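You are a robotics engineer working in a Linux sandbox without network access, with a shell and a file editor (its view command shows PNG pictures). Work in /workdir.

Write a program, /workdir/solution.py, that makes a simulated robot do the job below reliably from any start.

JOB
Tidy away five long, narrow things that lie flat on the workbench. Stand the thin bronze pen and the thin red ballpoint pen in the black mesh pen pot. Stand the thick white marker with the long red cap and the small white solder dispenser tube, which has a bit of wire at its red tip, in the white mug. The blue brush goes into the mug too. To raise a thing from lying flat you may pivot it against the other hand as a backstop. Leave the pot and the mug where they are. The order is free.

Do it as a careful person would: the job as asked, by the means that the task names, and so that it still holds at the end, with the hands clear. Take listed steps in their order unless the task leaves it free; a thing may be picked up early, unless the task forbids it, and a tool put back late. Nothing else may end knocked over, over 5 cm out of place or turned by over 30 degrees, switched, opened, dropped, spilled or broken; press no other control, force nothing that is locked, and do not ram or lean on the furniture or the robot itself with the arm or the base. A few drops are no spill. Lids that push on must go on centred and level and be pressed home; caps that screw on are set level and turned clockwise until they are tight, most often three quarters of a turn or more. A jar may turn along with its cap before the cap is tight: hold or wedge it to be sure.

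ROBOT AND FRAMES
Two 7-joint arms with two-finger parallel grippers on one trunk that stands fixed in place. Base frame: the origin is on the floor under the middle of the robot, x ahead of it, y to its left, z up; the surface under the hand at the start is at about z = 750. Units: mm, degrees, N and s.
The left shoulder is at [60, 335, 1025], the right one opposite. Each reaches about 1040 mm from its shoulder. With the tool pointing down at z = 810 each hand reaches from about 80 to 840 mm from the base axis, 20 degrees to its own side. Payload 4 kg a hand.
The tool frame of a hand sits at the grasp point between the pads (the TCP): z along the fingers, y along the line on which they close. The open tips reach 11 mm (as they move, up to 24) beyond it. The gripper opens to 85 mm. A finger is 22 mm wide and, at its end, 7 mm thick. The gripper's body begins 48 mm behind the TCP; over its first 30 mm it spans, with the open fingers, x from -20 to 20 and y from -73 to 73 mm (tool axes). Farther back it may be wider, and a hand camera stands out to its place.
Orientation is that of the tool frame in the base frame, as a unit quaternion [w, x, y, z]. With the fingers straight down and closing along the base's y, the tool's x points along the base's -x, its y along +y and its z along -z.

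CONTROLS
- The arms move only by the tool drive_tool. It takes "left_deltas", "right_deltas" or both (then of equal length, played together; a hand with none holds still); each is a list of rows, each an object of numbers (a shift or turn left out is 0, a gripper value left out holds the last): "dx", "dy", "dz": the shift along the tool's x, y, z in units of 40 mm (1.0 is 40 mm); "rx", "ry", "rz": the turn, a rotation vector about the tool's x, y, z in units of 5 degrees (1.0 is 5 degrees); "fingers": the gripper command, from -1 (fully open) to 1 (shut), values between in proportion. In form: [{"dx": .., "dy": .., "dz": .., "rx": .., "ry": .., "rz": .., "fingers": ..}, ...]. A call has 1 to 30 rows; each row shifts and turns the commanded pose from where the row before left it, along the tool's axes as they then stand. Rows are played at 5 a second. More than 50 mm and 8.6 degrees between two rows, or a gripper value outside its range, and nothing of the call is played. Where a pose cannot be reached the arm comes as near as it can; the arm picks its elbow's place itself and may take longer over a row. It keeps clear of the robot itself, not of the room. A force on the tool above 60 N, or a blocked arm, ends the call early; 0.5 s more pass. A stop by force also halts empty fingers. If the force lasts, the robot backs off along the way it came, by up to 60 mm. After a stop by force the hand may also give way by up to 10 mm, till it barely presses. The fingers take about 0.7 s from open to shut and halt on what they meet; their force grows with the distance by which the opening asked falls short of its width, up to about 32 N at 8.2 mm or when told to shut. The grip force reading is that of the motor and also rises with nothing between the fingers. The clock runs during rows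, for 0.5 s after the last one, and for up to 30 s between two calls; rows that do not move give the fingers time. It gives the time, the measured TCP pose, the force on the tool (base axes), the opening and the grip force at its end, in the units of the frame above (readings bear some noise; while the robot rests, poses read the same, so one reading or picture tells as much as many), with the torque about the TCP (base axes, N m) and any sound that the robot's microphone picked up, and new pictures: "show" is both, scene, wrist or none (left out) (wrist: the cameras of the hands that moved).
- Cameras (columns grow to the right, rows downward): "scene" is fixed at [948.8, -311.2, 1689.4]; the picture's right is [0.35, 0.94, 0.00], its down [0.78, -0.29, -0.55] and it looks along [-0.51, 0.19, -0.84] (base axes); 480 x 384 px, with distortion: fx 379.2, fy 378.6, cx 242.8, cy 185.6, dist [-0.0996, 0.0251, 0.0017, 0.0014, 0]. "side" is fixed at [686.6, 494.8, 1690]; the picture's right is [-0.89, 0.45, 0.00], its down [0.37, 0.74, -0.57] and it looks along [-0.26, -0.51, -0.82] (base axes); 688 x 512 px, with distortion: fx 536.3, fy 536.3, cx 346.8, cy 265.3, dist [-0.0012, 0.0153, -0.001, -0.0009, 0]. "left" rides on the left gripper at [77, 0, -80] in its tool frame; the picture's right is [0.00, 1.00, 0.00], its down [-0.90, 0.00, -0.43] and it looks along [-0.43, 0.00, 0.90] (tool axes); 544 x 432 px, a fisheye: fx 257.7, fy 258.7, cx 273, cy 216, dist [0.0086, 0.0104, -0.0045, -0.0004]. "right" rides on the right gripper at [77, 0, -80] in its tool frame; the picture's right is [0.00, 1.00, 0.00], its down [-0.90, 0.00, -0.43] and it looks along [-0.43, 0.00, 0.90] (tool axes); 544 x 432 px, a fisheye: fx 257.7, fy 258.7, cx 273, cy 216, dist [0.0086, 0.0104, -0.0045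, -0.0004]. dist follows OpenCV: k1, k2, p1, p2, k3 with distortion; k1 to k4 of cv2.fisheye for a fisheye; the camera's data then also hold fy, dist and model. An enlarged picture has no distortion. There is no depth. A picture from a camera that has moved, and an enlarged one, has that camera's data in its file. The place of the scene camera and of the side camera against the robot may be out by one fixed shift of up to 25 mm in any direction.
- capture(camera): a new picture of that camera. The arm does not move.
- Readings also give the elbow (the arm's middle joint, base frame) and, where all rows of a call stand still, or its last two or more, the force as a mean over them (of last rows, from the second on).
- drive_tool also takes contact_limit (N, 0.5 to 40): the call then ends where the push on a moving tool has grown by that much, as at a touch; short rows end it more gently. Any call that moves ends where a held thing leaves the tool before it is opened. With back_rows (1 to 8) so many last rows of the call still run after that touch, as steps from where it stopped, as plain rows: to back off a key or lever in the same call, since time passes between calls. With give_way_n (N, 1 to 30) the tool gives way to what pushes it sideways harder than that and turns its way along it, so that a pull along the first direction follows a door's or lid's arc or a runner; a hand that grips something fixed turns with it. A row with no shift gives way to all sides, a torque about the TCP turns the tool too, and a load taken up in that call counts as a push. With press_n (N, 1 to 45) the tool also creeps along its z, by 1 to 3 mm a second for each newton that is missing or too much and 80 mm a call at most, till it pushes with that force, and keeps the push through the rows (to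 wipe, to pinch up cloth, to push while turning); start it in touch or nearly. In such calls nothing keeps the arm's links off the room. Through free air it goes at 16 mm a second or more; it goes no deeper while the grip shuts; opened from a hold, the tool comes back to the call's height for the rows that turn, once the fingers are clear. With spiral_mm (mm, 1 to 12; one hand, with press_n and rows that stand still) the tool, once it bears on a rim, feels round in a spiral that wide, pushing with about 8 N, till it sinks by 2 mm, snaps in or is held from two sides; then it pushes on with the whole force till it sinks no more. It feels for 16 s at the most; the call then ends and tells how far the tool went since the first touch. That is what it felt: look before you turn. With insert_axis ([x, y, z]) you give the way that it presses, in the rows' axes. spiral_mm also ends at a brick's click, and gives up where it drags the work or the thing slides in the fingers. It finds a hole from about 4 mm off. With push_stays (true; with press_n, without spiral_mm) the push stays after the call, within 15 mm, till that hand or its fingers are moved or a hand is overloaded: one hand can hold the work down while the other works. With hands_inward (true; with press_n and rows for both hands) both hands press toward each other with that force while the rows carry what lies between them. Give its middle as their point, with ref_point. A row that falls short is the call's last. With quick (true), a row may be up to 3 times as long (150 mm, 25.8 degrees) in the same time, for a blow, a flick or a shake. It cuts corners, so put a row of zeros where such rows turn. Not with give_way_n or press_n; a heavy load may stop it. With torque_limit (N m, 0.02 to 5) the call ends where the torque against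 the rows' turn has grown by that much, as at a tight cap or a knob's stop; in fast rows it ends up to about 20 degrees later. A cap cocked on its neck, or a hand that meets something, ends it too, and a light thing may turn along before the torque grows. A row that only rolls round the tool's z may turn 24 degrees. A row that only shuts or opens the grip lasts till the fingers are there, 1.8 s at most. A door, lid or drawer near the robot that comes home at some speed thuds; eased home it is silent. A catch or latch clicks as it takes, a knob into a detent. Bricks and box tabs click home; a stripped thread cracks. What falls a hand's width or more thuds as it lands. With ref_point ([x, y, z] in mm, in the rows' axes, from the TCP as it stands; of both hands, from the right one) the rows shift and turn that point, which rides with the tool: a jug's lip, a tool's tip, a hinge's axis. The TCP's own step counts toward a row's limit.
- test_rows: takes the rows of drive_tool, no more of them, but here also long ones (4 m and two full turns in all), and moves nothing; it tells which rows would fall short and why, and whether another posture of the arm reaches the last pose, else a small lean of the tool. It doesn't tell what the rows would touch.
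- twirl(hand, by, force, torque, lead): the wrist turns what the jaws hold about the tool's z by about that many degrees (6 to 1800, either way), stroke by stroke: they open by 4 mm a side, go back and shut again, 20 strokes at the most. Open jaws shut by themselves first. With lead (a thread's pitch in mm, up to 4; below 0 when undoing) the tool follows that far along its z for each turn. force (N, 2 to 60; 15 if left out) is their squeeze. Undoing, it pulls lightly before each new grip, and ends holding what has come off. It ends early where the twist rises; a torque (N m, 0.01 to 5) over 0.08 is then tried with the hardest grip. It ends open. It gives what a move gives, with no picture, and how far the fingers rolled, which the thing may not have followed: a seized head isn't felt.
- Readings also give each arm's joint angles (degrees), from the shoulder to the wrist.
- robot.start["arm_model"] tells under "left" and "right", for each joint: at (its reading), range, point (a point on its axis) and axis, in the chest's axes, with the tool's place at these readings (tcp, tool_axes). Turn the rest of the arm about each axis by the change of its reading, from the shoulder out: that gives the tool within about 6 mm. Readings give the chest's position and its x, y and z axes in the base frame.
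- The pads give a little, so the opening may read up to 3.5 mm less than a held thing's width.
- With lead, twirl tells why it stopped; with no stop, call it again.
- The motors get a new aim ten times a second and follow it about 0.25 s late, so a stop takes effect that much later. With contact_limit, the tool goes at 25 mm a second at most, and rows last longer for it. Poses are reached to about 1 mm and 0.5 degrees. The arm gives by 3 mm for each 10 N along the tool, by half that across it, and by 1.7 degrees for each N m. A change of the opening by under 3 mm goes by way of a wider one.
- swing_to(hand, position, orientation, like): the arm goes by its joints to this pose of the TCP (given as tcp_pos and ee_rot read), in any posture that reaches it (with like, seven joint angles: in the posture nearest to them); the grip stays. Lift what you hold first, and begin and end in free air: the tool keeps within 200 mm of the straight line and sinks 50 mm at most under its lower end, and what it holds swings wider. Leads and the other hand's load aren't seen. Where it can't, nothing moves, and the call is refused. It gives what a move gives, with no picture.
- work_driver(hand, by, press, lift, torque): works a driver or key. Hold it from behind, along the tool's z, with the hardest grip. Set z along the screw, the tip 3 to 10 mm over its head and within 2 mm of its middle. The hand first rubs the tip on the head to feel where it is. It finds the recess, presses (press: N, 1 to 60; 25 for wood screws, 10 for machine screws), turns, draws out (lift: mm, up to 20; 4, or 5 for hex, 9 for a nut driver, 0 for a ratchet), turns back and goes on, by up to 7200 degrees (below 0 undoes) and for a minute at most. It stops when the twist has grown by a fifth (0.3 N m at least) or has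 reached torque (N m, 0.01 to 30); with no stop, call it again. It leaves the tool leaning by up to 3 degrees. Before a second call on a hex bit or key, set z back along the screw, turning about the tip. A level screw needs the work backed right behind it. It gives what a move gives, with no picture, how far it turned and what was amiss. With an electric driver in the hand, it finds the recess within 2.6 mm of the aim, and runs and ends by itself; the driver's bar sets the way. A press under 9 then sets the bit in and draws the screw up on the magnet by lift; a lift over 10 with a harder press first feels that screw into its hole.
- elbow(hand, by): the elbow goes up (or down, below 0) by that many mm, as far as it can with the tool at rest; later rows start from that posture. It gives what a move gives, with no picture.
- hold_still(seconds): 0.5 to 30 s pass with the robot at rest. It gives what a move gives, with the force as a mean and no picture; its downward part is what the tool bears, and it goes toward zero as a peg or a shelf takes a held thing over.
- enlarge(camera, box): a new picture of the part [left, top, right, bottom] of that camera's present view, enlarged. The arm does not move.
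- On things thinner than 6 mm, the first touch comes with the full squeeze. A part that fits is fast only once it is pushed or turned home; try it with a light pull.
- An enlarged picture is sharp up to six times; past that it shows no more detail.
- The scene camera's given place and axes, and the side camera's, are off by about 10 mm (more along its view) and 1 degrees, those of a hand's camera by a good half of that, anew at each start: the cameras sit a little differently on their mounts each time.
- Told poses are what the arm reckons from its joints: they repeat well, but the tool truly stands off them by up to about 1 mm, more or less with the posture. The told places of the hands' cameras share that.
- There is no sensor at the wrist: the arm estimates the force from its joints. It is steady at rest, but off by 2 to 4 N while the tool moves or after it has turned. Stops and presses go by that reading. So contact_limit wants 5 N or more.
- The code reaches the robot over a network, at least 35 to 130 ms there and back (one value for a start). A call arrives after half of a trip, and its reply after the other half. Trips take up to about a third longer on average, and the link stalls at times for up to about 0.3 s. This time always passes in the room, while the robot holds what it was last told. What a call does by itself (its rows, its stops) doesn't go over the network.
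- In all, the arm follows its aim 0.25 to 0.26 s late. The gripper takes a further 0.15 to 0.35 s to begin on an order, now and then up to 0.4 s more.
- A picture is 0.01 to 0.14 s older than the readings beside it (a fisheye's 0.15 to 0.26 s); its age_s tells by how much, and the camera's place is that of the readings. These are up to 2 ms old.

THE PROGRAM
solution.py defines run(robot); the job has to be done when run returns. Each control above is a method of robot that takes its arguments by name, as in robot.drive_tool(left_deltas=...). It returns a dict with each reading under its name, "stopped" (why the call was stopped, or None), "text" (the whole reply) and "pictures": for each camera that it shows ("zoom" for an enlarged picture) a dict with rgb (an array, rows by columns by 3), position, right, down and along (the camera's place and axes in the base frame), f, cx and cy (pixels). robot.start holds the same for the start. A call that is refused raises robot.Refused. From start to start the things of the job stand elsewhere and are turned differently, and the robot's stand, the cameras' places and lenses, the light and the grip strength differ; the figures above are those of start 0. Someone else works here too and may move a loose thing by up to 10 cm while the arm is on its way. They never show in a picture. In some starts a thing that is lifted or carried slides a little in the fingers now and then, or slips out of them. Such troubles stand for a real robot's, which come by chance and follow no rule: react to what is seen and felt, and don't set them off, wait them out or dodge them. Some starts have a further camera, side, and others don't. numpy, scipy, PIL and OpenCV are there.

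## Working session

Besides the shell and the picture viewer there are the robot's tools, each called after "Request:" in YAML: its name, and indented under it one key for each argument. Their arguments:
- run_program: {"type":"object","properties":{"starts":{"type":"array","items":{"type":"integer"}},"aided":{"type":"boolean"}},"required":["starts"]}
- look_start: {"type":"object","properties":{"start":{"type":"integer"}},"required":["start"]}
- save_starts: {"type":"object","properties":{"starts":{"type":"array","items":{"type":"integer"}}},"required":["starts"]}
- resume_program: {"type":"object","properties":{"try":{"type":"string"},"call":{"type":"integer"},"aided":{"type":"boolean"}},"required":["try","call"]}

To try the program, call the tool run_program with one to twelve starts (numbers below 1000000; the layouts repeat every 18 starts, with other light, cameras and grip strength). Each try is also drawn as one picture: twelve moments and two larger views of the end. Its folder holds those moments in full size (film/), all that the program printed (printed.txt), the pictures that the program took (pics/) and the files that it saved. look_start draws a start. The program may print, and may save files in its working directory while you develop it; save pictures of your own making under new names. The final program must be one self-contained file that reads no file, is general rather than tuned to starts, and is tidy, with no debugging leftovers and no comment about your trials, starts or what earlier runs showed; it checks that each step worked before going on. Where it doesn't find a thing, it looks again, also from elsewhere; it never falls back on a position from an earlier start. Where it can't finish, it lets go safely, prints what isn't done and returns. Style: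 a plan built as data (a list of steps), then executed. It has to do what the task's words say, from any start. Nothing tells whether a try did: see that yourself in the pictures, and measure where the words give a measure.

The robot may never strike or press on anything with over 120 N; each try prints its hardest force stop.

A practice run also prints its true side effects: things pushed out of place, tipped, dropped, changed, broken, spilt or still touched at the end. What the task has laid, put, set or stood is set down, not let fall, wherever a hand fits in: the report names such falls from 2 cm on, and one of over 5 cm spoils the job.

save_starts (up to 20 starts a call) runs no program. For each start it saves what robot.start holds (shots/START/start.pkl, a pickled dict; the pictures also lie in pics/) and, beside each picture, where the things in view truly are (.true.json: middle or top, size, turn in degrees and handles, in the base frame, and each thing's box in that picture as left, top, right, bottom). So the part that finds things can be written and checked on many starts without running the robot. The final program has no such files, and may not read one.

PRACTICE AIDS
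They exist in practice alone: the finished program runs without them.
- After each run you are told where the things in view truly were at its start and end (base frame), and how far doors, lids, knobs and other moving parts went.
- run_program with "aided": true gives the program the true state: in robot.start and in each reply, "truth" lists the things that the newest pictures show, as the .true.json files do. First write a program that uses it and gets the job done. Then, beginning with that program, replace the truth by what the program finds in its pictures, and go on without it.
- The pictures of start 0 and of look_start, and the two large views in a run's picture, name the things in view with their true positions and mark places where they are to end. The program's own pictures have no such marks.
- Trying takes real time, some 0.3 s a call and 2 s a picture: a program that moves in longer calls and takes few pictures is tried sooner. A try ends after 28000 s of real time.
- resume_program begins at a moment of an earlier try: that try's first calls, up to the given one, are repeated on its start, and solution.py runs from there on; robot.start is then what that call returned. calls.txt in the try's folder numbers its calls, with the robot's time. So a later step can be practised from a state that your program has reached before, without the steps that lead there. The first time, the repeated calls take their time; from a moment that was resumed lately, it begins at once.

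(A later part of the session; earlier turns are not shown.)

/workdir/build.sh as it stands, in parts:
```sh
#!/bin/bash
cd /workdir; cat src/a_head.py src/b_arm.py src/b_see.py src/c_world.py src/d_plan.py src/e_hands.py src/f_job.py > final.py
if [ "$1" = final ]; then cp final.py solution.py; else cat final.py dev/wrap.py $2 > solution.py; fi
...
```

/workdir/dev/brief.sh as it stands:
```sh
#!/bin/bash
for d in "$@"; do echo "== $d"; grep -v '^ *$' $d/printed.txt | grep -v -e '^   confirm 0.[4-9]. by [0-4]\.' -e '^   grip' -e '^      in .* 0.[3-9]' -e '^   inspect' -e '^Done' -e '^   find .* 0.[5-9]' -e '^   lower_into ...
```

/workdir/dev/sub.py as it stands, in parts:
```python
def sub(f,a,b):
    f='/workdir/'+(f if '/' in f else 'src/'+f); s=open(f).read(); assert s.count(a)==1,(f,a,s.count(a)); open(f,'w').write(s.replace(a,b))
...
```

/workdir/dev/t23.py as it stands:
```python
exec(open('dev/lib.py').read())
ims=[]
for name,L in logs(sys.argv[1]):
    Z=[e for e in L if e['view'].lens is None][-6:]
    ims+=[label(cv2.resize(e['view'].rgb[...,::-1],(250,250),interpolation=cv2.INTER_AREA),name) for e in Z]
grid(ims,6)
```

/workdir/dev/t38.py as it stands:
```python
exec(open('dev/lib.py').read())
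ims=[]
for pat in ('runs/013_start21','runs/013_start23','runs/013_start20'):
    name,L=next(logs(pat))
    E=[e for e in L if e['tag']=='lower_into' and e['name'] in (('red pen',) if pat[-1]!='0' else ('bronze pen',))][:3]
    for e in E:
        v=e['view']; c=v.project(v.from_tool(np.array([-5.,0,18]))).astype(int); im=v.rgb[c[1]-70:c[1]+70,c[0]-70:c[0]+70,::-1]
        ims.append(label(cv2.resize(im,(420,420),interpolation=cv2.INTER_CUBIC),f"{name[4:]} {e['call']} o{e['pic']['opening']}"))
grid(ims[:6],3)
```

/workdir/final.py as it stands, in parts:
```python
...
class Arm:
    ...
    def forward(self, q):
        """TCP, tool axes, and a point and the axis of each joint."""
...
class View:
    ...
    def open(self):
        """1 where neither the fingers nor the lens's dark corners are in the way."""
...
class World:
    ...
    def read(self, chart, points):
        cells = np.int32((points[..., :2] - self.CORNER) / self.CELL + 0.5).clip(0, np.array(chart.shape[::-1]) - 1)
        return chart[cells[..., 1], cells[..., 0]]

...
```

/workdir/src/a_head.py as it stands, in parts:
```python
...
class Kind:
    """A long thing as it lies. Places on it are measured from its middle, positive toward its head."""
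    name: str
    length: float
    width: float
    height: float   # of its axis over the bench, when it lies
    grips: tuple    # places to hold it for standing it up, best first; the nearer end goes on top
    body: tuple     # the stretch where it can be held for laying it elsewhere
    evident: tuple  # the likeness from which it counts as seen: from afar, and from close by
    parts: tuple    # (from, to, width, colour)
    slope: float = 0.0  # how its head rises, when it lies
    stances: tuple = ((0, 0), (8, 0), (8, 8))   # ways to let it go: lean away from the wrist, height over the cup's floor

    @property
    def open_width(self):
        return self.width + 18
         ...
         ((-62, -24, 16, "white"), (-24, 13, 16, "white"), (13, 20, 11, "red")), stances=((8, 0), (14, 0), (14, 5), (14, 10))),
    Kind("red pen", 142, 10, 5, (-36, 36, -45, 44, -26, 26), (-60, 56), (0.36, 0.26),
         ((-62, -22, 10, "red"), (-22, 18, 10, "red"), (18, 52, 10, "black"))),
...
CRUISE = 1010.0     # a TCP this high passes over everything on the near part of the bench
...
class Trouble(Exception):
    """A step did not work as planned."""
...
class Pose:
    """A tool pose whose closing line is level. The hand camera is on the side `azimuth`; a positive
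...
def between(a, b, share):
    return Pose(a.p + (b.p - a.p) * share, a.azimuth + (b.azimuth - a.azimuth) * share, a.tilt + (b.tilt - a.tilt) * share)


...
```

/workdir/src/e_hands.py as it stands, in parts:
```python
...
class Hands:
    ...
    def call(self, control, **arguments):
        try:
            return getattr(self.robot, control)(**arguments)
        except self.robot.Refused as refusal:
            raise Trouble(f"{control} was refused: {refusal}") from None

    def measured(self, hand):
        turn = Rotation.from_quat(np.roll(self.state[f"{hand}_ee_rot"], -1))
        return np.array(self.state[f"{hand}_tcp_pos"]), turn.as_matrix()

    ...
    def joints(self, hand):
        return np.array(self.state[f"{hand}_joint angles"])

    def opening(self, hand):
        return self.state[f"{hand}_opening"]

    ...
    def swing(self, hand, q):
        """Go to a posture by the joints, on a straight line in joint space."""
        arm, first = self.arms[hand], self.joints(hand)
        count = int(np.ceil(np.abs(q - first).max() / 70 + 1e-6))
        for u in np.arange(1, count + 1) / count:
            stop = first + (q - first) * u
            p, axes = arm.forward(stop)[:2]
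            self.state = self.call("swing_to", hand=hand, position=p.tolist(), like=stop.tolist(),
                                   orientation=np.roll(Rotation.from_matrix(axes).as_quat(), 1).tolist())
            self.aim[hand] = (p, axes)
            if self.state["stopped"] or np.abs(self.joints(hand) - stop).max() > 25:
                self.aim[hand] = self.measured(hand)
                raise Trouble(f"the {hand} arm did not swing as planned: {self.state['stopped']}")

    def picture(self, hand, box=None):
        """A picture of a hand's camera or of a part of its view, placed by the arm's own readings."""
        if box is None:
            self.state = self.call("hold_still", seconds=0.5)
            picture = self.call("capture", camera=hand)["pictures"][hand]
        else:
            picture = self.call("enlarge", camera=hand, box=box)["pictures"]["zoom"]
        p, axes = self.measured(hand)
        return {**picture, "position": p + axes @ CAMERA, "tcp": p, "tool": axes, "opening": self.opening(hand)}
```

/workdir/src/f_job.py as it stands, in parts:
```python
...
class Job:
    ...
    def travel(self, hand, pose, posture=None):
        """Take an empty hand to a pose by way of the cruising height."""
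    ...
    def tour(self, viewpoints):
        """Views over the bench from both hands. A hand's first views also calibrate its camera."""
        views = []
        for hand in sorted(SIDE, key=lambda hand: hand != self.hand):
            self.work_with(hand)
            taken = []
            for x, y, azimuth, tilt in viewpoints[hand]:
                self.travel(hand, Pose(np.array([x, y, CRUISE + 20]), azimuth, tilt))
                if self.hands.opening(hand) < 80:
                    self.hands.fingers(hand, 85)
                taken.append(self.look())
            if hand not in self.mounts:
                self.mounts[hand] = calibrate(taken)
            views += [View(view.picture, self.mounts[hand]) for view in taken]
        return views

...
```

```bash
cd /workdir; export OMP_NUM_THREADS=1; cat > /tmp/e.py <<'E'
exec(open('/workdir/dev/sub.py').read())
between('e_hands.py','            p, axes = arm.forward(stop)[:2]','    def picture','''            p, axes, joints, _ = arm.forward(stop)
            self.state = self.call("swing_to", hand=hand, position=p.tolist(), like=stop.tolist(),
                                   orientation=np.roll(Rotation.from_matrix(axes).as_quat(), 1).tolist())
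            self.aim[hand] = (p, axes)
            if self.state["stopped"] or np.linalg.norm(arm.forward(self.joints(hand))[2][3] - joints[3]) > 120:
                self.aim[hand] = self.measured(hand)
                raise Trouble(f"the {hand} arm did not swing as planned: {self.state['stopped'] or 'its elbow is elsewhere'}")

''')
between('f_job.py','''                self.travel(hand, Pose(np.array([x, y, CRUISE + 20]), azimuth, tilt))''','''                if self.hands.opening(hand) < 80''','''                try:
                    self.travel(hand, Pose(np.array([x, y, CRUISE + 20]), azimuth, tilt))
                except Trouble as trouble:
                    print(f"Looking from where the hand is: {trouble}")
''')
sub('a_head.py','(-36, 36, -45, 44, -26, 26), (-60, 56)','(36, 44, 26, -17), (-20, 56)')
sub('a_head.py','''    grips: tuple    # places to hold it for standing it up, best first; the nearer end goes on top
    body: tuple     # the stretch where it can be held for laying it elsewhere''','''    grips: tuple    # places to hold it for standing it up, best first; the nearer end goes on top
    body: tuple     # the stretch where it can be held for laying it elsewhere: not by a wire, a tip or a thin clip''')
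E
python /tmp/e.py; ./build.sh dev
(timeout 570 python dev/t22.py 'runs/01[01]_start*' "red pen" > o1.txt 2>&1 &  timeout 570 python dev/t22.py 'runs/01[23]_start*' "red pen" > o2.txt 2>&1; wait); cat o1.txt o2.txt; sed -i "s/for pat in .*/for pat in ('runs\/013_start21','runs\/013_start23'):/; s/E=\[e for e in L.*/E=[[e for e in L if e['tag']=='lower_into' and e['name']==n][1] for n in ('marker','brush','solder tube')]/; s/-70/-90/g; s/+70/+90/g; s/(420,420)/(360,360)/" dev/t38.py; python dev/t38.py
```

```text
start4 red pen [284.   3.] ('left', 26, 36, 28) 1.6 | carry 0.7 0.1 other cup 103 -> 138
start11 red pen [343.  15.] ('left', -17, 36, 31) 1.0 | relay left 0 0 0 to [415. 200.] 90 [] 1.5 then ('left', 36, 52, 0) | carry 0.1 0.1 other cup 150 -> 150
start13 red pen [393.  46.] None 0.1 | relay left 0 0 0 to [415. 100.] 90 [array([457.,  91., 820.])] 1.2 then ('left', 36, 52, 0) | carry 0.1 0.1 other cup 231 -> 231
start14 red pen [366. 104.] ('left', 26, 44, 10) 0.6 | carry 0.4 0.2 other cup 141 -> 141
start16 red pen [377.  59.] ('left', -17, 52, 9) 0.4 | carry 0.3 0.1 other cup 177 -> 177
start17 red pen [403.  20.] None 0.2 | relay left 0 0 0 to [415.  50.] 90 [array([461.,  41., 820.])] 1.7 then ('left', 36, 52, 0) | carry 0.2 0.2 other cup 166 -> 166
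start19 red pen [350. -25.] ('left', 36, 52, 2) 0.4 | carry 0.2 0.1 other cup 132 -> 132
start2 red pen [357.  72.] ('right', 36, 52, 5) 0.4 | carry 0.1 0.1 other cup 113 -> 113
start6 red pen [354. 125.] None 0.3 | relay left 0 0 0 to [415. 225.] -90 [] 1.4 then ('left', -17, 52, 9) | carry 0.2 0.1 other cup 185 -> 185
start12 red pen [422.  38.] ('right', -17, 52, 12) 0.8 | carry 0.3 0.2 other cup 136 -> 133
start20 red pen [357.  71.] ('right', 36, 52, 5) 0.6 | carry 0.1 0.1 other cup 114 -> 114
start21 red pen [327.  58.] ('left', -17, 52, 9) 0.4 | carry 0.3 0.1 other cup 165 -> 193
start23 red pen [382.  17.] None 0.2 | relay left 0 0 0 to [415. 100.] 90 [] 1.8 then ('left', 36, 52, 0) | carry 0.2 0.1 other cup 164 -> 164
```

View /workdir/v/a.png

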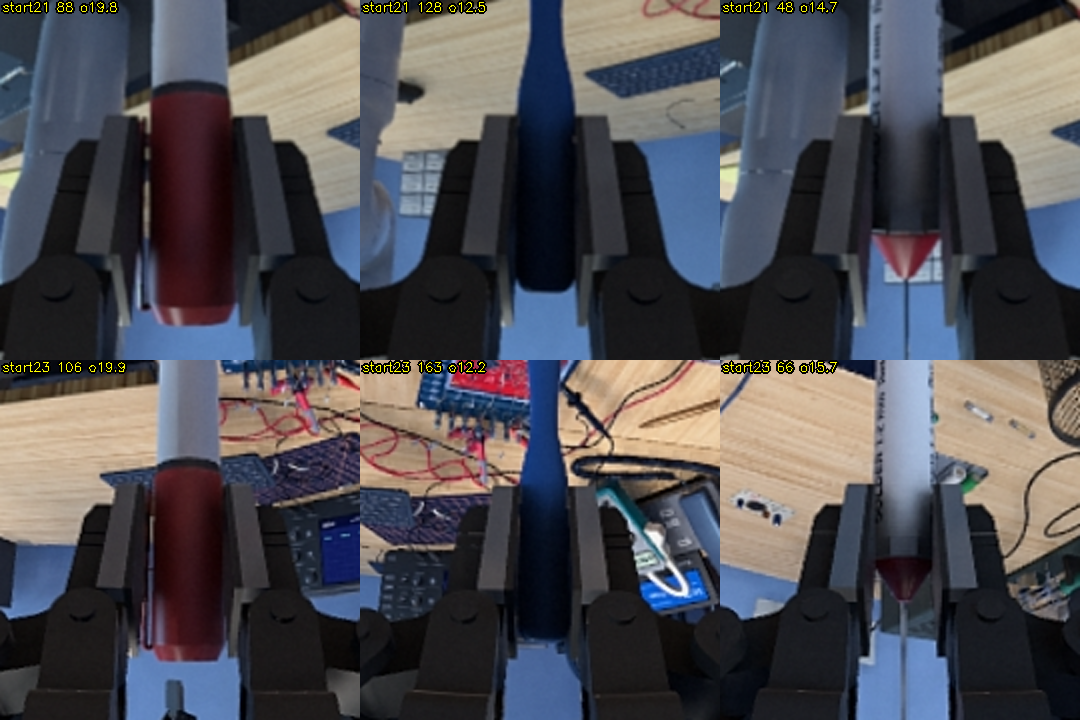

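Request:
run_program:
  starts: [39,36,37,42,43,44]
  aided: true

```text
start 39: the program ran to its end; ended at 927 s after 435 calls; force stops 0; side effects: none; picture: runs/014_start39/film.png
truly, at the start (base frame, mm): bronze pen middle [663.0, -430.0, 755.0], turned -43.0 degrees; pen pot middle [395.0, 29.0, 799.0], turned 103.0 degrees; pen middle [325.0, 60.0, 755.0], turned -90.0 degrees; antistatic brush middle [504.0, 235.0, 756.0], turned 72.0 degrees; mug middle [393.0, -140.0, 799.0], turned 67.0 degrees; marker pen middle [320.0, 290.0, 759.0], turned -47.0 degrees; solder wire dispenser middle [448.0, 140.0, 758.0], turned -90.0 degrees; leather desk pad middle [474.0, -138.0, 751.0], turned -179.0 degrees; debug adapter middle [516.0, -213.0, 766.0], turned 180.0 degrees; red hook-up wire middle [468.0, -286.0, 784.0]; blue hook-up wire middle [463.0, -284.0, 782.0]; black hook-up wire middle [470.0, -287.0, 781.0]; ribbon cable middle [514.0, -254.0, 768.0], turned to 0.0 degrees (shut 0.0, open 80.0); orange hook-up wire middle [475.0, -288.0, 778.0]; teal hook-up wire middle [478.0, -289.0, 775.0]; ribbon cable middle [522.0, -276.0, 772.0], turned to 0.0 degrees (shut 0.0, open 80.0)
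truly, at the end (base frame, mm): bronze pen middle [397.0, 33.0, 809.0], turned 91.0 degrees; pen pot middle [399.0, 23.0, 799.0], turned 102.0 degrees; pen middle [397.0, 17.0, 813.0], turned 110.0 degrees; antistatic brush middle [386.0, -179.0, 818.0], turned -132.0 degrees; mug middle [393.0, -140.0, 799.0], turned 67.0 degrees; marker pen middle [376.0, -148.0, 821.0], turned 90.0 degrees; solder wire dispenser middle [385.0, -133.0, 819.0], turned 37.0 degrees; probe needle seven middle [367.0, -491.0, 789.0], slid to -0.0 (shut 0.0, open 12.0); probe needle six middle [383.0, -495.0, 790.0], slid to -0.0 (shut 0.0, open 12.0); probe needle five middle [391.0, -494.0, 789.0], slid to -0.0 (shut 0.0, open 12.0); red test lead middle [352.0, -626.0, 759.0]; test lead clip middle [436.0, -515.0, 797.0], turned 176.0 degrees; probe needle three middle [420.0, -506.0, 790.0], slid to 0.0 (shut 0.0, open 4.0); needle post seven middle [381.0, -454.0, 787.0], turned to 0.0 degrees (shut 0.0, open 25.0); probe needle two middle [438.0, -506.0, 790.0], slid to 0.0 (shut 0.0, open 4.0); needle post six middle [395.0, -455.0, 787.0], turned to 0.0 degrees (shut 0.0, open 25.0)
truly, parts that move: ribbon cable turns from 0 (shut) to 80 (open) degrees: 0 at the start, 0 to 0 on the way, 0 at the end; ribbon cable turns from 0 (shut) to 80 (open) degrees: 0 at the start, 0 to 0 on the way, 0 at the end; ribbon cable turns from 0 (shut) to 80 (open) degrees: -0.2 at the start, -0.2 to -0.2 on the way, -0.2 at the end; ribbon cable turns from 0 (shut) to 80 (open) degrees: 0.1 at the start, 0.1 to 0.2 on the way, 0.2 at the end; ribbon cable turns from 0 (shut) to 80 (open) degrees: -0.1 at the start, -0.1 to -0.1 on the way, -0.1 at the end; ribbon cable turns from 0 (shut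) to 80 (open) degrees: -0 at the start, -0 to -0 on the way, -0 at the end; ribbon cable turns from 0 (shut) to 80 (open) degrees: -0 at the start, -0 to -0 on the way, -0 at the end; probe needle four slides from 0 (shut) to 12 (open) mm: 0 at the start, 0 to 0 on the way, 0 at the end

start 36: the program ran to its end; ended at 712 s after 339 calls; force stops 0; side effects: none; picture: runs/014_start36/film.png
truly, at the start (base frame, mm): bronze pen middle [663.0, -430.0, 755.0], turned -43.0 degrees; pen pot middle [517.0, 60.0, 799.0], turned 142.0 degrees; pen middle [330.0, 65.0, 755.0], turned 161.0 degrees; antistatic brush middle [360.0, 183.0, 756.0], turned -1.0 degrees; mug middle [379.0, -79.0, 799.0], turned 167.0 degrees; marker pen middle [350.0, 340.0, 759.0], turned -63.0 degrees; solder wire dispenser middle [448.0, 140.0, 758.0], turned -90.0 degrees; leather desk pad middle [474.0, -138.0, 751.0], turned -179.0 degrees; debug adapter middle [516.0, -213.0, 766.0], turned 180.0 degrees; red hook-up wire middle [468.0, -286.0, 784.0]; blue hook-up wire middle [463.0, -284.0, 782.0]; black hook-up wire middle [470.0, -287.0, 781.0]; ribbon cable middle [514.0, -237.0, 766.0], turned to -0.0 degrees (shut 0.0, open 80.0); orange hook-up wire middle [475.0, -288.0, 778.0]; ribbon cable middle [514.0, -254.0, 768.0], turned to 0.0 degrees (shut 0.0, open 80.0); teal hook-up wire middle [478.0, -289.0, 775.0]
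truly, at the end (base frame, mm): bronze pen middle [528.0, 44.0, 819.0], turned 61.0 degrees; pen pot middle [517.0, 60.0, 799.0], turned 142.0 degrees; pen middle [530.0, 76.0, 821.0], turned -144.0 degrees; antistatic brush middle [393.0, -107.0, 818.0], turned -147.0 degrees; mug middle [379.0, -79.0, 799.0], turned 167.0 degrees; marker pen middle [381.0, -95.0, 826.0], turned -140.0 degrees; solder wire dispenser middle [416.0, -73.0, 819.0], turned 57.0 degrees; probe needle seven middle [367.0, -491.0, 789.0], slid to -0.0 (shut 0.0, open 12.0); probe needle six middle [383.0, -495.0, 790.0], slid to -0.0 (shut 0.0, open 12.0); probe needle five middle [391.0, -494.0, 789.0], slid to -0.0 (shut 0.0, open 12.0); red test lead middle [352.0, -626.0, 759.0]; test lead clip middle [436.0, -515.0, 797.0], turned 176.0 degrees; probe needle three middle [420.0, -506.0, 790.0], slid to 0.0 (shut 0.0, open 4.0); needle post seven middle [381.0, -454.0, 787.0], turned to 0.0 degrees (shut 0.0, open 25.0); needle post six middle [395.0, -455.0, 787.0], turned to 0.0 degrees (shut 0.0, open 25.0); needle post five middle [409.0, -456.0, 787.0], turned to 0.0 degrees (shut 0.0, open 25.0)
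truly, parts that move: ribbon cable turns from 0 (shut) to 80 (open) degrees: -0 at the start, -0 to -0 on the way, 0 at the end; ribbon cable turns from 0 (shut) to 80 (open) degrees: 0 at the start, 0 to 0 on the way, 0 at the end; ribbon cable turns from 0 (shut) to 80 (open) degrees: -0 at the start, -0.2 to -0 on the way, -0.2 at the end; ribbon cable turns from 0 (shut) to 80 (open) degrees: -0.2 at the start, -0.2 to -0.2 on the way, -0.2 at the end; ribbon cable turns from 0 (shut) to 80 (open) degrees: 0.1 at the start, 0.1 to 0.2 on the way, 0.2 at the end; ribbon cable turns from 0 (shut) to 80 (open) degrees: -0.1 at the start, -0.1 to -0.1 on the way, -0.1 at the end; ribbon cable turns from 0 (shut) to 80 (open) degrees: -0 at the start, -0 to -0 on the way, -0 at the end; ribbon cable turns from 0 (shut) to 80 (open) degrees: 0 at the start, 0 to 0 on the way, 0 at the end

start 37: the program ran to its end; ended at 736 s after 340 calls; force stops 0; side effects: none; picture: runs/014_start37/film.png
truly, at the start (base frame, mm): bronze pen middle [713.0, -480.0, 755.0], turned -43.0 degrees; pen pot middle [463.0, -15.0, 799.0], turned 64.0 degrees; pen middle [351.0, -26.0, 755.0], turned 89.0 degrees; antistatic brush middle [479.0, 235.0, 756.0], turned -111.0 degrees; mug middle [517.0, -156.0, 799.0], turned -80.0 degrees; marker pen middle [377.0, 200.0, 759.0], turned -57.0 degrees; solder wire dispenser middle [498.0, 90.0, 758.0], turned -90.0 degrees; red hook-up wire middle [518.0, -336.0, 784.0]; blue hook-up wire middle [513.0, -334.0, 782.0]; black hook-up wire middle [520.0, -337.0, 781.0]; orange hook-up wire middle [525.0, -338.0, 778.0]; teal hook-up wire middle [528.0, -339.0, 775.0]; ribbon cable middle [564.0, -287.0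, 766.0], turned to -0.0 degrees (shut 0.0, open 80.0); debug adapter middle [566.0, -263.0, 766.0], turned 180.0 degrees; ribbon cable middle [564.0, -304.0, 768.0], turned to 0.0 degrees (shut 0.0, open 80.0); ribbon cable middle [572.0, -326.0, 772.0], turned to 0.0 degrees (shut 0.0, open 80.0)
truly, at the end (base frame, mm): bronze pen middle [463.0, -26.0, 810.0], turned 49.0 degrees; pen pot middle [459.0, -20.0, 799.0], turned 65.0 degrees; pen middle [469.0, -14.0, 813.0], turned 84.0 degrees; antistatic brush middle [514.0, -160.0, 818.0], turned -125.0 degrees; mug middle [517.0, -156.0, 799.0], turned -80.0 degrees; marker pen middle [502.0, -138.0, 821.0], turned -133.0 degrees; solder wire dispenser middle [501.0, -157.0, 820.0], turned 171.0 degrees; probe needle seven middle [417.0, -541.0, 789.0], slid to -0.0 (shut 0.0, open 12.0); probe needle six middle [433.0, -545.0, 790.0], slid to -0.0 (shut 0.0, open 12.0); probe needle five middle [441.0, -544.0, 789.0], slid to -0.0 (shut 0.0, open 12.0); needle post seven middle [431.0, -504.0, 787.0], turned to 0.0 degrees (shut 0.0, open 25.0); needle post six middle [445.0, -505.0, 787.0], turned to 0.0 degrees (shut 0.0, open 25.0); probe needle three middle [470.0, -556.0, 790.0], slid to 0.0 (shut 0.0, open 4.0); test lead clip middle [486.0, -565.0, 797.0], turned 176.0 degrees; red test lead middle [402.0, -676.0, 759.0]; needle post five middle [459.0, -506.0, 787.0], turned to 0.0 degrees (shut 0.0, open 25.0)
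truly, parts that move: ribbon cable turns from 0 (shut) to 80 (open) degrees: -0 at the start, -0 to -0 on the way, 0 at the end; ribbon cable turns from 0 (shut) to 80 (open) degrees: 0 at the start, 0 to 0 on the way, 0 at the end; ribbon cable turns from 0 (shut) to 80 (open) degrees: 0 at the start, 0 to 0 on the way, -0 at the end; ribbon cable turns from 0 (shut) to 80 (open) degrees: 0.1 at the start, 0.1 to 0.2 on the way, 0.2 at the end; ribbon cable turns from 0 (shut) to 80 (open) degrees: -0.1 at the start, -0.1 to -0.1 on the way, -0.1 at the end; ribbon cable turns from 0 (shut) to 80 (open) degrees: -0 at the start, -0 to -0 on the way, -0 at the end; ribbon cable turns from 0 (shut) to 80 (open) degrees: -0.2 at the start, -0.2 to -0.2 on the way, -0.2 at the end; probe needle seven slides from 0 (shut) to 12 (open) mm: -0 at the start, -0 to -0 on the way, -0 at the end

start 42: the program ran to its end; ended at 650 s after 305 calls; force stops 0; side effects: none; picture: runs/014_start42/film.png
truly, at the start (base frame, mm): bronze pen middle [714.0, -430.0, 755.0], turned -43.0 degrees; pen pot middle [456.0, 55.0, 799.0], turned 87.0 degrees; pen middle [357.0, 125.0, 755.0], turned 111.0 degrees; antistatic brush middle [597.0, 103.0, 756.0], turned 92.0 degrees; mug middle [446.0, -138.0, 799.0], turned -99.0 degrees; marker pen middle [363.0, 331.0, 759.0], turned 74.0 degrees; solder wire dispenser middle [498.0, 140.0, 758.0], turned -90.0 degrees; cartridge fuse middle [645.0, 100.0, 753.0], turned -11.0 degrees; soldering iron cord middle [721.0, 262.0, 757.0]; cartridge fuse middle [645.0, 50.0, 753.0], turned -11.0 degrees; rechargeable battery middle [750.0, 105.0, 760.0], turned 90.0 degrees; soldering iron middle [828.0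, 361.0, 794.0], turned -90.0 degrees; rechargeable battery middle [750.0, 85.0, 760.0], turned 90.0 degrees; leather desk pad middle [525.0, -138.0, 751.0], turned -179.0 degrees; usb stick middle [689.0, 9.0, 754.0], turned -110.0 degrees; blue hook-up wire middle [513.0, -283.0, 782.0]
truly, at the end (base frame, mm): bronze pen middle [452.0, 63.0, 809.0], turned -103.0 degrees; pen pot middle [456.0, 55.0, 799.0], turned 87.0 degrees; pen middle [443.0, 51.0, 814.0], turned 86.0 degrees; antistatic brush middle [467.0, -106.0, 818.0], turned -7.0 degrees; mug middle [446.0, -138.0, 799.0], turned -99.0 degrees; marker pen middle [450.0, -130.0, 821.0], turned -127.0 degrees; solder wire dispenser middle [433.0, -136.0, 819.0], turned 156.0 degrees; probe needle seven middle [418.0, -491.0, 789.0], slid to -0.0 (shut 0.0, open 12.0); probe needle six middle [433.0, -495.0, 790.0], slid to -0.0 (shut 0.0, open 12.0); red test lead middle [402.0, -625.0, 759.0]; probe needle five middle [442.0, -494.0, 789.0], slid to -0.0 (shut 0.0, open 12.0); probe needle three middle [470.0, -506.0, 790.0], slid to 0.0 (shut 0.0, open 4.0); needle post seven middle [431.0, -454.0, 787.0], turned to 0.0 degrees (shut 0.0, open 25.0); test lead clip middle [486.0, -514.0, 797.0], turned 176.0 degrees; needle post six middle [445.0, -455.0, 787.0], turned to 0.0 degrees (shut 0.0, open 25.0); probe needle two middle [488.0, -506.0, 790.0], slid to 0.0 (shut 0.0, open 4.0)
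truly, parts that move: needle point three turns from 0 (shut) to -6 (open) degrees: 0.2 at the start, 0.2 to 0.2 on the way, 0.2 at the end; needle post one turns from 0 (shut) to 9 (open) degrees: 0 at the start, 0 to 0 on the way, 0 at the end; ribbon cable turns from 0 (shut) to 80 (open) degrees: 0.1 at the start, 0.1 to 0.2 on the way, 0.2 at the end; ribbon cable turns from 0 (shut) to 80 (open) degrees: -0.1 at the start, -0.1 to -0.1 on the way, -0.1 at the end; ribbon cable turns from 0 (shut) to 80 (open) degrees: -0.2 at the start, -0.2 to -0.2 on the way, -0.2 at the end; ribbon cable turns from 0 (shut) to 80 (open) degrees: -0 at the start, -0 to -0 on the way, -0 at the end; ribbon cable turns from 0 (shut) to 80 (open) degrees: -0 at the start, -0 to -0 on the way, 0 at the end; ribbon cable turns from 0 (shut) to 80 (open) degrees: 0 at the start, 0 to 0 on the way, 0 at the end

start 43: the program ran to its end; ended at 791 s after 371 calls; force stops 0; side effects: none; picture: runs/014_start43/film.png
truly, at the start (base frame, mm): bronze pen middle [663.0, -430.0, 755.0], turned -43.0 degrees; pen pot middle [390.0, 59.0, 799.0], turned 36.0 degrees; pen middle [300.0, 106.0, 755.0], turned -98.0 degrees; antistatic brush middle [535.0, 468.0, 756.0], turned 77.0 degrees; mug middle [450.0, -79.0, 799.0], turned -174.0 degrees; marker pen middle [350.0, 282.0, 759.0], turned -136.0 degrees; solder wire dispenser middle [448.0, 140.0, 758.0], turned -90.0 degrees; leather desk pad middle [474.0, -138.0, 751.0], turned -179.0 degrees; debug adapter middle [516.0, -213.0, 766.0], turned 180.0 degrees; ribbon cable middle [514.0, -237.0, 766.0], turned to -0.0 degrees (shut 0.0, open 80.0); red hook-up wire middle [468.0, -286.0, 784.0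]; blue hook-up wire middle [463.0, -284.0, 782.0]; ribbon cable middle [514.0, -254.0, 768.0], turned to 0.0 degrees (shut 0.0, open 80.0); black hook-up wire middle [470.0, -287.0, 781.0]; orange hook-up wire middle [475.0, -288.0, 778.0]; teal hook-up wire middle [478.0, -289.0, 775.0]
truly, at the end (base frame, mm): bronze pen middle [388.0, 51.0, 810.0], turned -59.0 degrees; pen pot middle [390.0, 58.0, 799.0], turned 36.0 degrees; pen middle [386.0, 64.0, 813.0], turned -106.0 degrees; antistatic brush middle [445.0, -82.0, 822.0], turned 51.0 degrees; mug middle [450.0, -79.0, 799.0], turned -174.0 degrees; marker pen middle [487.0, -79.0, 826.0], turned 26.0 degrees; solder wire dispenser middle [461.0, -87.0, 822.0], turned 166.0 degrees; probe needle seven middle [367.0, -491.0, 789.0], slid to -0.0 (shut 0.0, open 12.0); probe needle six middle [383.0, -495.0, 790.0], slid to -0.0 (shut 0.0, open 12.0); probe needle five middle [391.0, -494.0, 789.0], slid to -0.0 (shut 0.0, open 12.0); red test lead middle [352.0, -626.0, 759.0]; test lead clip middle [436.0, -515.0, 797.0], turned 176.0 degrees; probe needle three middle [420.0, -506.0, 790.0], slid to 0.0 (shut 0.0, open 4.0); needle post seven middle [381.0, -454.0, 787.0], turned to 0.0 degrees (shut 0.0, open 25.0); needle post six middle [395.0, -455.0, 787.0], turned to 0.0 degrees (shut 0.0, open 25.0); needle post five middle [409.0, -456.0, 787.0], turned to 0.0 degrees (shut 0.0, open 25.0)
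truly, parts that move: ribbon cable turns from 0 (shut) to 80 (open) degrees: -0 at the start, -0 to -0 on the way, 0 at the end; ribbon cable turns from 0 (shut) to 80 (open) degrees: 0 at the start, 0 to 0 on the way, 0 at the end; ribbon cable turns from 0 (shut) to 80 (open) degrees: -0 at the start, -0.2 to -0 on the way, 0 at the end; ribbon cable turns from 0 (shut) to 80 (open) degrees: -0.2 at the start, -0.2 to -0.2 on the way, -0.2 at the end; ribbon cable turns from 0 (shut) to 80 (open) degrees: 0.1 at the start, 0.1 to 0.2 on the way, 0.2 at the end; ribbon cable turns from 0 (shut) to 80 (open) degrees: -0.1 at the start, -0.1 to -0.1 on the way, -0.1 at the end; ribbon cable turns from 0 (shut) to 80 (open) degrees: -0 at the start, -0 to -0 on the way, -0 at the end; ribbon cable turns from 0 (shut) to 80 (open) degrees: 0 at the start, 0 to 0 on the way, -0 at the end

start 44: the program ran to its end; ended at 643 s after 303 calls; force stops 0; side effects: none; picture: runs/014_start44/film.png
truly, at the start (base frame, mm): bronze pen middle [713.0, -430.0, 755.0], turned -43.0 degrees; pen pot middle [498.0, 21.0, 799.0], turned 6.0 degrees; pen middle [375.0, 60.0, 755.0], turned -90.0 degrees; antistatic brush middle [536.0, 460.0, 756.0], turned 20.0 degrees; mug middle [439.0, -144.0, 799.0], turned -21.0 degrees; marker pen middle [393.0, 341.0, 759.0], turned 43.0 degrees; solder wire dispenser middle [498.0, 140.0, 758.0], turned -90.0 degrees; leather desk pad middle [524.0, -138.0, 751.0], turned -179.0 degrees
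truly, at the end (base frame, mm): bronze pen middle [503.0, 18.0, 809.0], turned 84.0 degrees; pen pot middle [499.0, 20.0, 799.0], turned 6.0 degrees; pen middle [507.0, 30.0, 814.0], turned 164.0 degrees; antistatic brush middle [423.0, -170.0, 827.0], turned -113.0 degrees; mug middle [439.0, -145.0, 799.0], turned -21.0 degrees; marker pen middle [436.0, -133.0, 826.0], turned 3.0 degrees; solder wire dispenser middle [405.0, -153.0, 820.0], turned 159.0 degrees; probe needle seven middle [417.0, -491.0, 789.0], slid to -0.0 (shut 0.0, open 12.0); probe needle six middle [433.0, -495.0, 790.0], slid to -0.0 (shut 0.0, open 12.0); red test lead middle [402.0, -626.0, 759.0]; probe needle five middle [441.0, -494.0, 789.0], slid to -0.0 (shut 0.0, open 12.0); probe needle three middle [470.0, -506.0, 790.0], slid to 0.0 (shut 0.0, open 4.0); needle post seven middle [431.0, -454.0, 787.0], turned to 0.0 degrees (shut 0.0, open 25.0); test lead clip middle [486.0, -515.0, 797.0], turned 176.0 degrees; needle post six middle [445.0, -455.0, 787.0], turned to 0.0 degrees (shut 0.0, open 25.0); probe needle two middle [488.0, -506.0, 790.0], slid to 0.0 (shut 0.0, open 4.0)
truly, parts that move: needle point one turns from 0 (shut) to -6 (open) degrees: 0.2 at the start, 0.2 to 0.2 on the way, 0.2 at the end; needle point two turns from 0 (shut) to -6 (open) degrees: 0.2 at the start, 0.2 to 0.2 on the way, 0.2 at the end; needle point three turns from 0 (shut) to -6 (open) degrees: 0.2 at the start, 0.2 to 0.2 on the way, 0.2 at the end; needle post one turns from 0 (shut) to 9 (open) degrees: 0 at the start, 0 to 0 on the way, 0 at the end; ribbon cable turns from 0 (shut) to 80 (open) degrees: 0.1 at the start, 0.1 to 0.2 on the way, 0.2 at the end; ribbon cable turns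 from 0 (shut) to 80 (open) degrees: -0.1 at the start, -0.1 to -0.1 on the way, -0.1 at the end; ribbon cable turns from 0 (shut) to 80 (open) degrees: -0 at the start, -0 to -0 on the way, -0 at the end; ribbon cable turns from 0 (shut) to 80 (open) degrees: 0 at the start, 0 to 0 on the way, 0 at the end
```

```bash
cd /workdir; export OMP_NUM_THREADS=1; dev/brief.sh runs/014_start39 runs/014_start37 | cut -c1-125; for s in 36 42 43 44; do dev/brief.sh runs/014_start$s | grep -v -e TAKE -e '   down' | cut -c1-125; done; timeout 300 python dev/t23.py 'runs/014_*'
```

```text
== runs/014_start39
[45] call 27 TAKE solder tube left place 2 off 0 top 1 tilt 44 az 179 cost 6
   confirm 0.02 by 0.0 [-56.6  55.    0. ]
Trying again: the solder tube is not where it was
[135] call 66 TAKE solder tube left place -29 off 0 top -1 tilt 0 az 0 cost 0
[198] call 85 TAKE solder tube right place 7 off 0 top 1 tilt 52 az 90 cost 7
[260] call 125 TAKE marker left place 38 off 0 top 1 tilt 52 az 132 cost 0
   lower_into mug 0.40 [-0.8  0. ] [0.8 1. ]
   down az 60 lean 0 foot [-11. -19. 760.] lane 4.0 hand 10.7
[348] call 170 TAKE brush left place 44 off 0 top 1 tilt 44 az -108 cost 3
   down az 30 lean -1 foot [ 19.  -8. 760.] lane 7.0 hand 5.2
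[429] call 210 TAKE red pen left place -17 off 0 top -1 tilt 52 az -90 cost 9
   STOP [490] call 232 rows 30 row 24 (left hand): the held thing left the tool; the commanded pose i F [0.3, 1.2, -2.5] [1.5
Trying again: the red pen is not in the fingers
   find mug 0.41 [ 386.2 -155.8] [0.6 1.7]
   find red pen 0.27 h5 [ 466.4 -417.9] 2 [  64.4 -436.9  -58. ]
   find red pen 0.26 h5 [ 460.7 -405.6] -1 [  58.7 -424.6  -58. ]
[644] call 300 TAKE bronze pen right place -8 off 0 top -1 tilt 0 az 47 cost 3
[700] call 319 TAKE bronze pen right place 32 off 0 top 1 tilt 52 az -90 cost 12
Trying again: the bronze pen is not in the fingers
   find mug 0.41 [ 387.2 -156.4] [1.6 1.1]
[784] call 367 TAKE bronze pen right place 32 off 0 top 1 tilt 52 az -84 cost 7
   down az 150 lean -2 foot [ 24.  -1. 755.] lane 7.8 hand 2.7
END [927] calls 435 cpu 266
== runs/014_start37
[56] call 27 TAKE solder tube left place -3 off 0 top 1 tilt 28 az 180 cost 9
[118] call 45 TAKE solder tube left place 7 off 0 top 1 tilt 52 az -90 cost 0
[174] call 83 TAKE marker left place 46 off 0 top 1 tilt 44 az 123 cost 25
   down az 60 lean 8 foot [ 11.  19. 760.] lane 5.2 hand 13.8
[242] call 122 TAKE brush left place 44 off 0 top 1 tilt 44 az 69 cost 3
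   down az 60 lean 0 foot [ 22.  -0. 759.] lane 6.4 hand 11.4
   left 3.6 True
[314] call 160 TAKE red pen left place 36 off 0 top 1 tilt 52 az -91 cost 2
[400] call 198 TAKE bronze pen right place -6 off 0 top 1 tilt 0 az 47 cost 12
[473] call 221 TAKE bronze pen left place 32 off 0 top 1 tilt 52 az -90 cost 0
Trying again: the bronze pen is not in the fingers
[566] call 272 TAKE bronze pen left place -32 off 0 top -1 tilt 44 az -125 cost 16
   held 0.52 slide 1 turn -0.7 open 10.3 [0.8 0.6 5.5]
   down az -180 lean 7 foot [-21.   0. 754.] lane 9.1 hand 5.1
   left 5.7 True
END [736] calls 340 cpu 217
== runs/014_start36
Trying again: the solder tube is not in the fingers
   held 0.80 slide -3 turn -1.5 open 12.4 [ 3.1  1.7 -1.7]
   held 0.81 slide -3 turn -1.5 open 12.4 [ 2.9  1.6 -1.3]
   held 0.59 slide 0 turn -0.0 open 11.5 [ 1.1 -1.  -1.1]
      in marker 0.23 lean 14 [ 2.8  8.6 -0.5]
END [712] calls 339 cpu 249
== runs/014_start42
      in solder tube 0.23 lean 14 [-4.4  1.2  1.5]
   confirm 0.28 by 4.2 [-3.4 -3.1  0. ]
END [650] calls 305 cpu 206
== runs/014_start43
Trying again: the brush is not in the fingers
   find brush 0.39 h10 [ 365.3 -400.9] 86 [-176.7 -828.9    4. ]
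   STOP [539] call 254 rows 5 row 5 (right hand): the held thing left the tool; the commanded pose i F [1.0, 0.4, 0.7] [1.6, 
Trying again: the right hand did not get there: stopped in row 5 (right hand): the held thing left the tool; the commanded po
END [790] calls 371 cpu 222
== runs/014_start44
   lower_into mug 0.48 [-0.7 -0.2] [ 0.1 -1.1]
   confirm 0.43 by 7.9 [-2.6 -1.8  0. ]
END [643] calls 303 cpu 240
```

View /workdir/v/a.png

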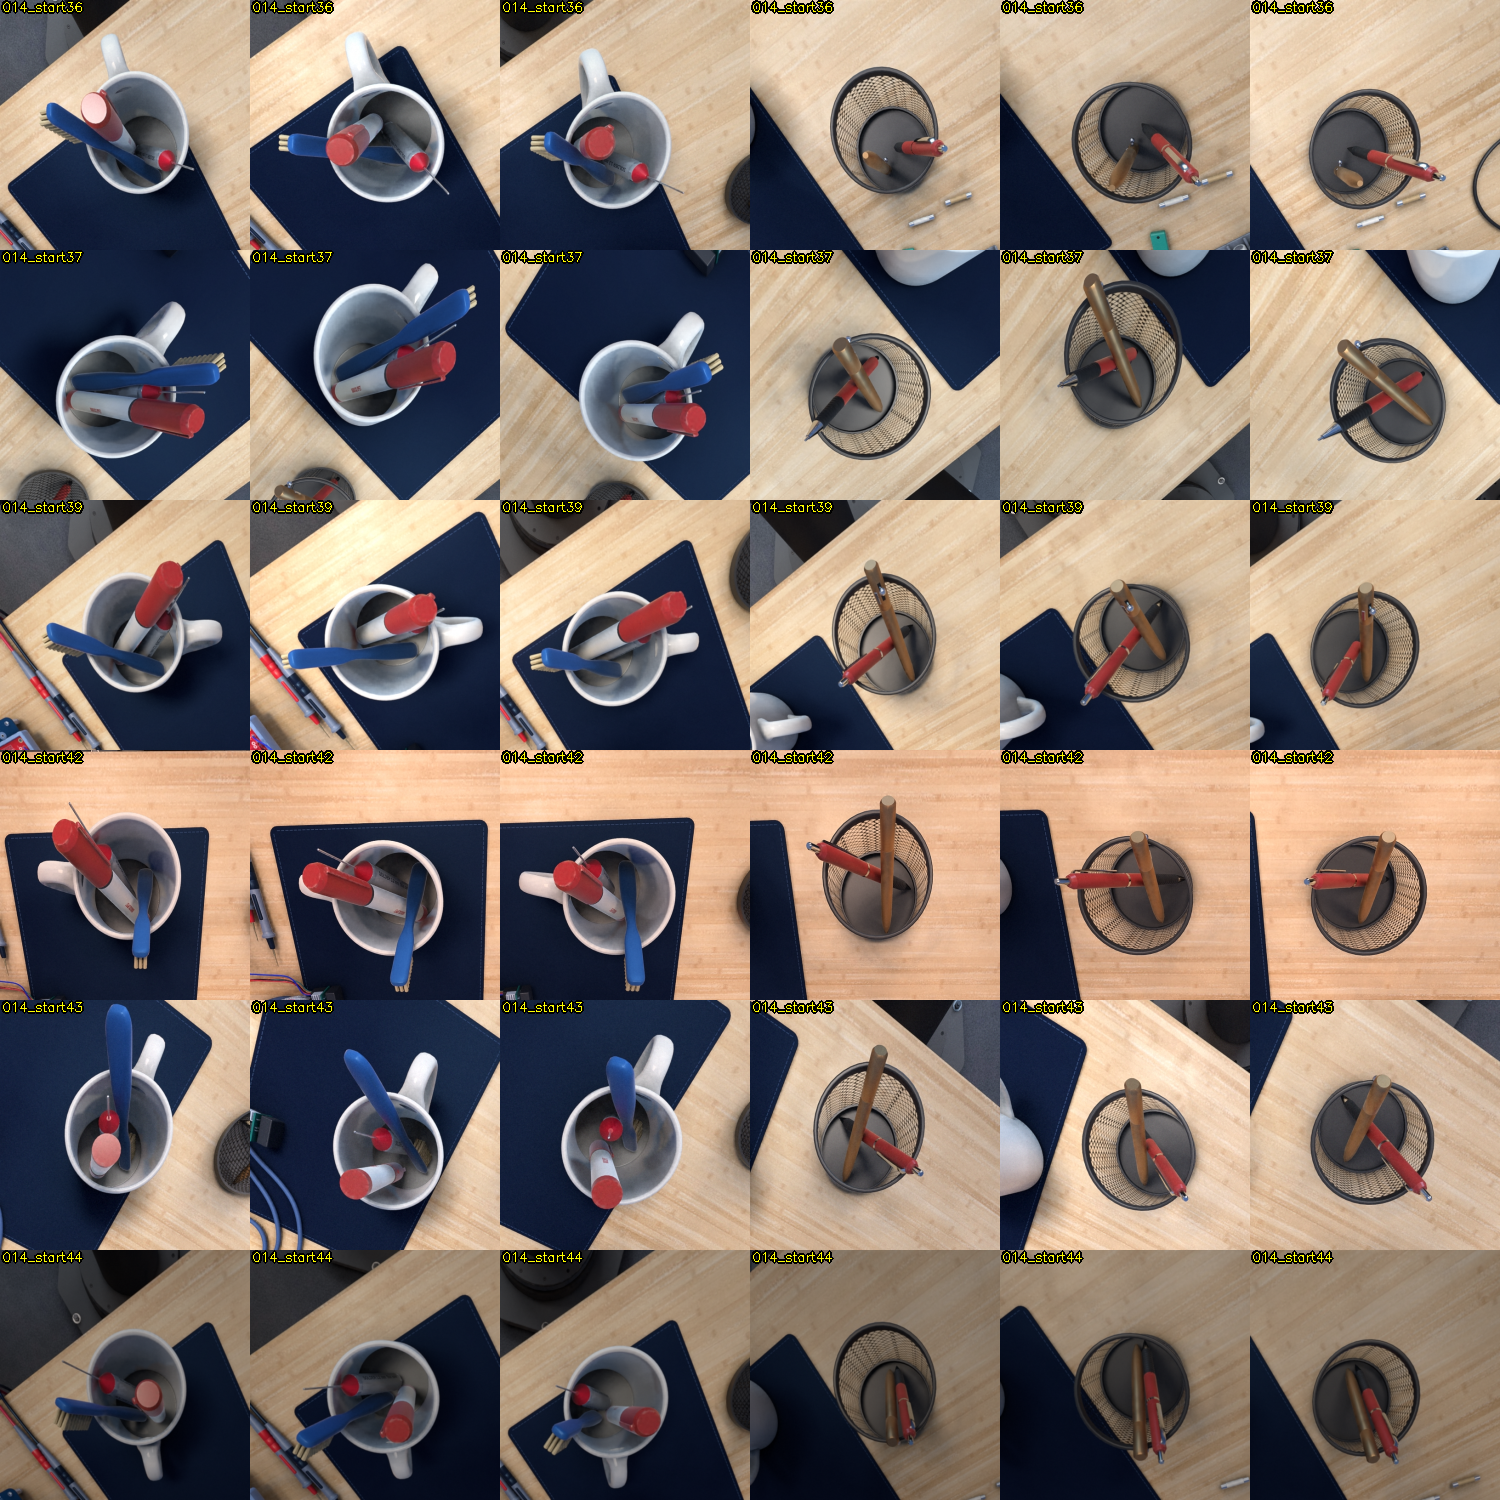

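```bash
cd /workdir; export OMP_NUM_THREADS=1; for s in 39 37 36 43; do echo "== $s"; grep -v '^ *$' runs/014_start$s/printed.txt | grep -B7 -e 'not in the fingers' -e 'left the tool; the commanded po$' -e 'did not get there' | grep -v -e '      in ' -e inspect| cut -c1-130; grep -A6 -e 'not in the fingers' -e 'did not get there' runs/014_start$s/printed.txt | grep find | grep -v -e mug -e ' pot'; done; diff <(sed -n '/def take/,/def lower_into/p' src_v3/f_job.py) <(sed -n '/def take/,/def lower_into/p' src/f_job.py); diff src_v3/e_hands.py src/e_hands.py | head -60
```

```text
== 39
   confirm 0.75 by 1.4 [ 0.7 -1.   0. ]
   confirm 0.71 by 0.2 [ 0.9 -1.   0. ]
   grip 12.2 z 774.5
   held 0.78 slide 0 turn 0.0 open 12.2 [ 1.  -0.5 -0.9]
   lower_into pot 0.79 [-2.8  1.5] [-0.7  0.8]
   down az -135 lean 0 foot [  9.   8. 755.] lane 20.0 hand 10.3
   STOP [490] call 232 rows 30 row 24 (left hand): the held thing left the tool; the commanded pose i F [0.3, 1.2, -2.5] [1.5, -2.
Trying again: the red pen is not in the fingers
--
   confirm 0.40 by 0.5 [3.7 1.  0. ]
   grip 10.2 z 775.2
[695] LAY [ 717.  -422.   775.2] 90
[700] call 319 TAKE bronze pen right place 32 off 0 top 1 tilt 52 az -90 cost 12
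   confirm 0.67 by 1.2 [0.8 2.8 0. ]
   confirm 0.62 by 0.5 [0.6 3.2 0. ]
   grip 10.2 z 774.5
Trying again: the bronze pen is not in the fingers
   find red pen 0.27 h5 [ 466.4 -417.9] 2 [  64.4 -436.9  -58. ]
   find bronze pen 0.57 h5 [ 667.1 -428.8] 47 [4.1 1.2 0. ]
   find red pen 0.26 h5 [ 460.7 -405.6] -1 [  58.7 -424.6  -58. ]
   find bronze pen 0.60 h5 [ 704.9 -414.4] 96 [0.9 3.6 0. ]
== 37
   confirm 0.40 by 0.5 [2.6 1.9 0. ]
   grip 10.3 z 775.2
[463] LAY [565.   33.5 775.2] -90
[473] call 221 TAKE bronze pen left place 32 off 0 top 1 tilt 52 az -90 cost 0
   confirm 0.53 by 1.5 [-1.4 -1.7  0. ]
   confirm 0.50 by 3.4 [-1.6  1.7  0. ]
   grip 10.3 z 774.5
Trying again: the bronze pen is not in the fingers
   find bronze pen 0.60 h5 [543.5  70.9] -125 [0.5 0.9 0. ]
== 36
   grip 16.0 z 777.1
[89] LAY [492.  245.  777.1] -90
[94] call 43 TAKE solder tube left place 7 off 0 top 1 tilt 44 az 90 cost 5
   confirm 0.70 by 0.7 [-0.2  0.5  0. ]
   confirm 0.71 by 0.5 [-0.   0.1  0. ]
   grip 15.5 z 776.0
   SOUND [122] ['heard: thud']
Trying again: the solder tube is not in the fingers
   find marker 0.60 h9 [351.8 339.9] -63 [ 1.8 -0.1  0. ]
   find brush 0.75 h10 [359.  182.8] -2 [-1.  -0.2  4. ]
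   find solder tube 0.70 h8 [482.6 238.6] -85 [0.6 0.6 0. ]
   find red pen 0.55 h5 [325.2  65.2] 161 [-4.8  0.2  0. ]
== 43
[208] call 108 TAKE brush left place -42 off 0 top -1 tilt 52 az 77 cost 3
   confirm 0.77 by 1.9 [-0.1 -0.1  4. ]
   confirm 0.77 by 0.2 [-0.4 -0.1  4. ]
   grip 13.7 z 774.5
Trying again: the brush is not in the fingers
--
[485] call 237 TAKE bronze pen right place 8 off 0 top 1 tilt 0 az 47 cost 4
   confirm 0.63 by 1.5 [2.  2.5 0. ]
   confirm 0.46 by 1.1 [1.7 1.8 0. ]
   grip 10.4 z 775.2
   STOP [539] call 254 rows 5 row 5 (right hand): the held thing left the tool; the commanded pose i F [1.0, 0.4, 0.7] [1.6, -1.8,
Trying again: the right hand did not get there: stopped in row 5 (right hand): the held thing left the tool; the commanded pose is
   find brush 0.39 h10 [ 365.3 -400.9] 86 [-176.7 -828.9    4. ]
   find brush 0.58 h6.5 [547.1 424. ] 92 [ 5.1 -4.   0.5]
   find red pen 0.62 h5 [301.  104.5] -97 [ 1.  -1.5  0. ]
   find bronze pen 0.60 h5 [ 665.5 -426.1] -133 [2.5 3.9 0. ]
   find bronze pen 0.61 h5 [ 665.2 -426. ] -131 [1.2 4.  0. ]
5c5
<         hands.fingers(hand, open_width(name))
---
>         hands.fingers(hand, pick.hold.thing.kind.open_width)
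15,17c15,16
<         pose, thing = hands.pose(hand, near=pick.pose.azimuth), self.world.things[name]
<         self.hold = replace(pick.hold, thing=Thing(name, pose.to_tool(thing.centre), thing.axis @ pose.axes))
<         self.trail = [pose]
---
>         self.trail = [hands.pose(hand, near=pick.pose.azimuth)]
>         self.hold = replace(pick.hold, thing=held_in(self.trail[0], self.world.things[name]))
29c28
<         name, laid = self.hold.thing.name, self.hold.seen_from(pose)
---
>         laid = self.hold.seen_from(pose)
31,32c30,31
<         self.hands.fingers(self.hand, open_width(name))
<         self.world.things[name], self.hold = lying(name, *laid.centre[:2], azimuth_of(laid.axis)), None
---
>         self.hands.fingers(self.hand, laid.kind.open_width)
>         self.world.things[laid.name], self.hold = lying(laid.kind, *laid.centre[:2], azimuth_of(laid.axis)), None
76,78c76,78
<             between = first + (q - first) * u
<             p, axes = arm.forward(between)[:2]
<             self.state = self.call("swing_to", hand=hand, position=p.tolist(), like=between.tolist(),
---
>             stop = first + (q - first) * u
>             p, axes, joints, _ = arm.forward(stop)
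>             self.state = self.call("swing_to", hand=hand, position=p.tolist(), like=stop.tolist(),
81c81
<             if self.state["stopped"] or np.abs(self.joints(hand) - between).max() > 25:
---
>             if self.state["stopped"] or np.linalg.norm(arm.forward(self.joints(hand))[2][3] - joints[3]) > 120:
83c83
<                 raise Trouble(f"the {hand} arm did not swing as planned: {self.state['stopped']}")
---
>                 raise Trouble(f"the {hand} arm did not swing as planned: {self.state['stopped'] or 'its elbow is elsewhere'}")
```

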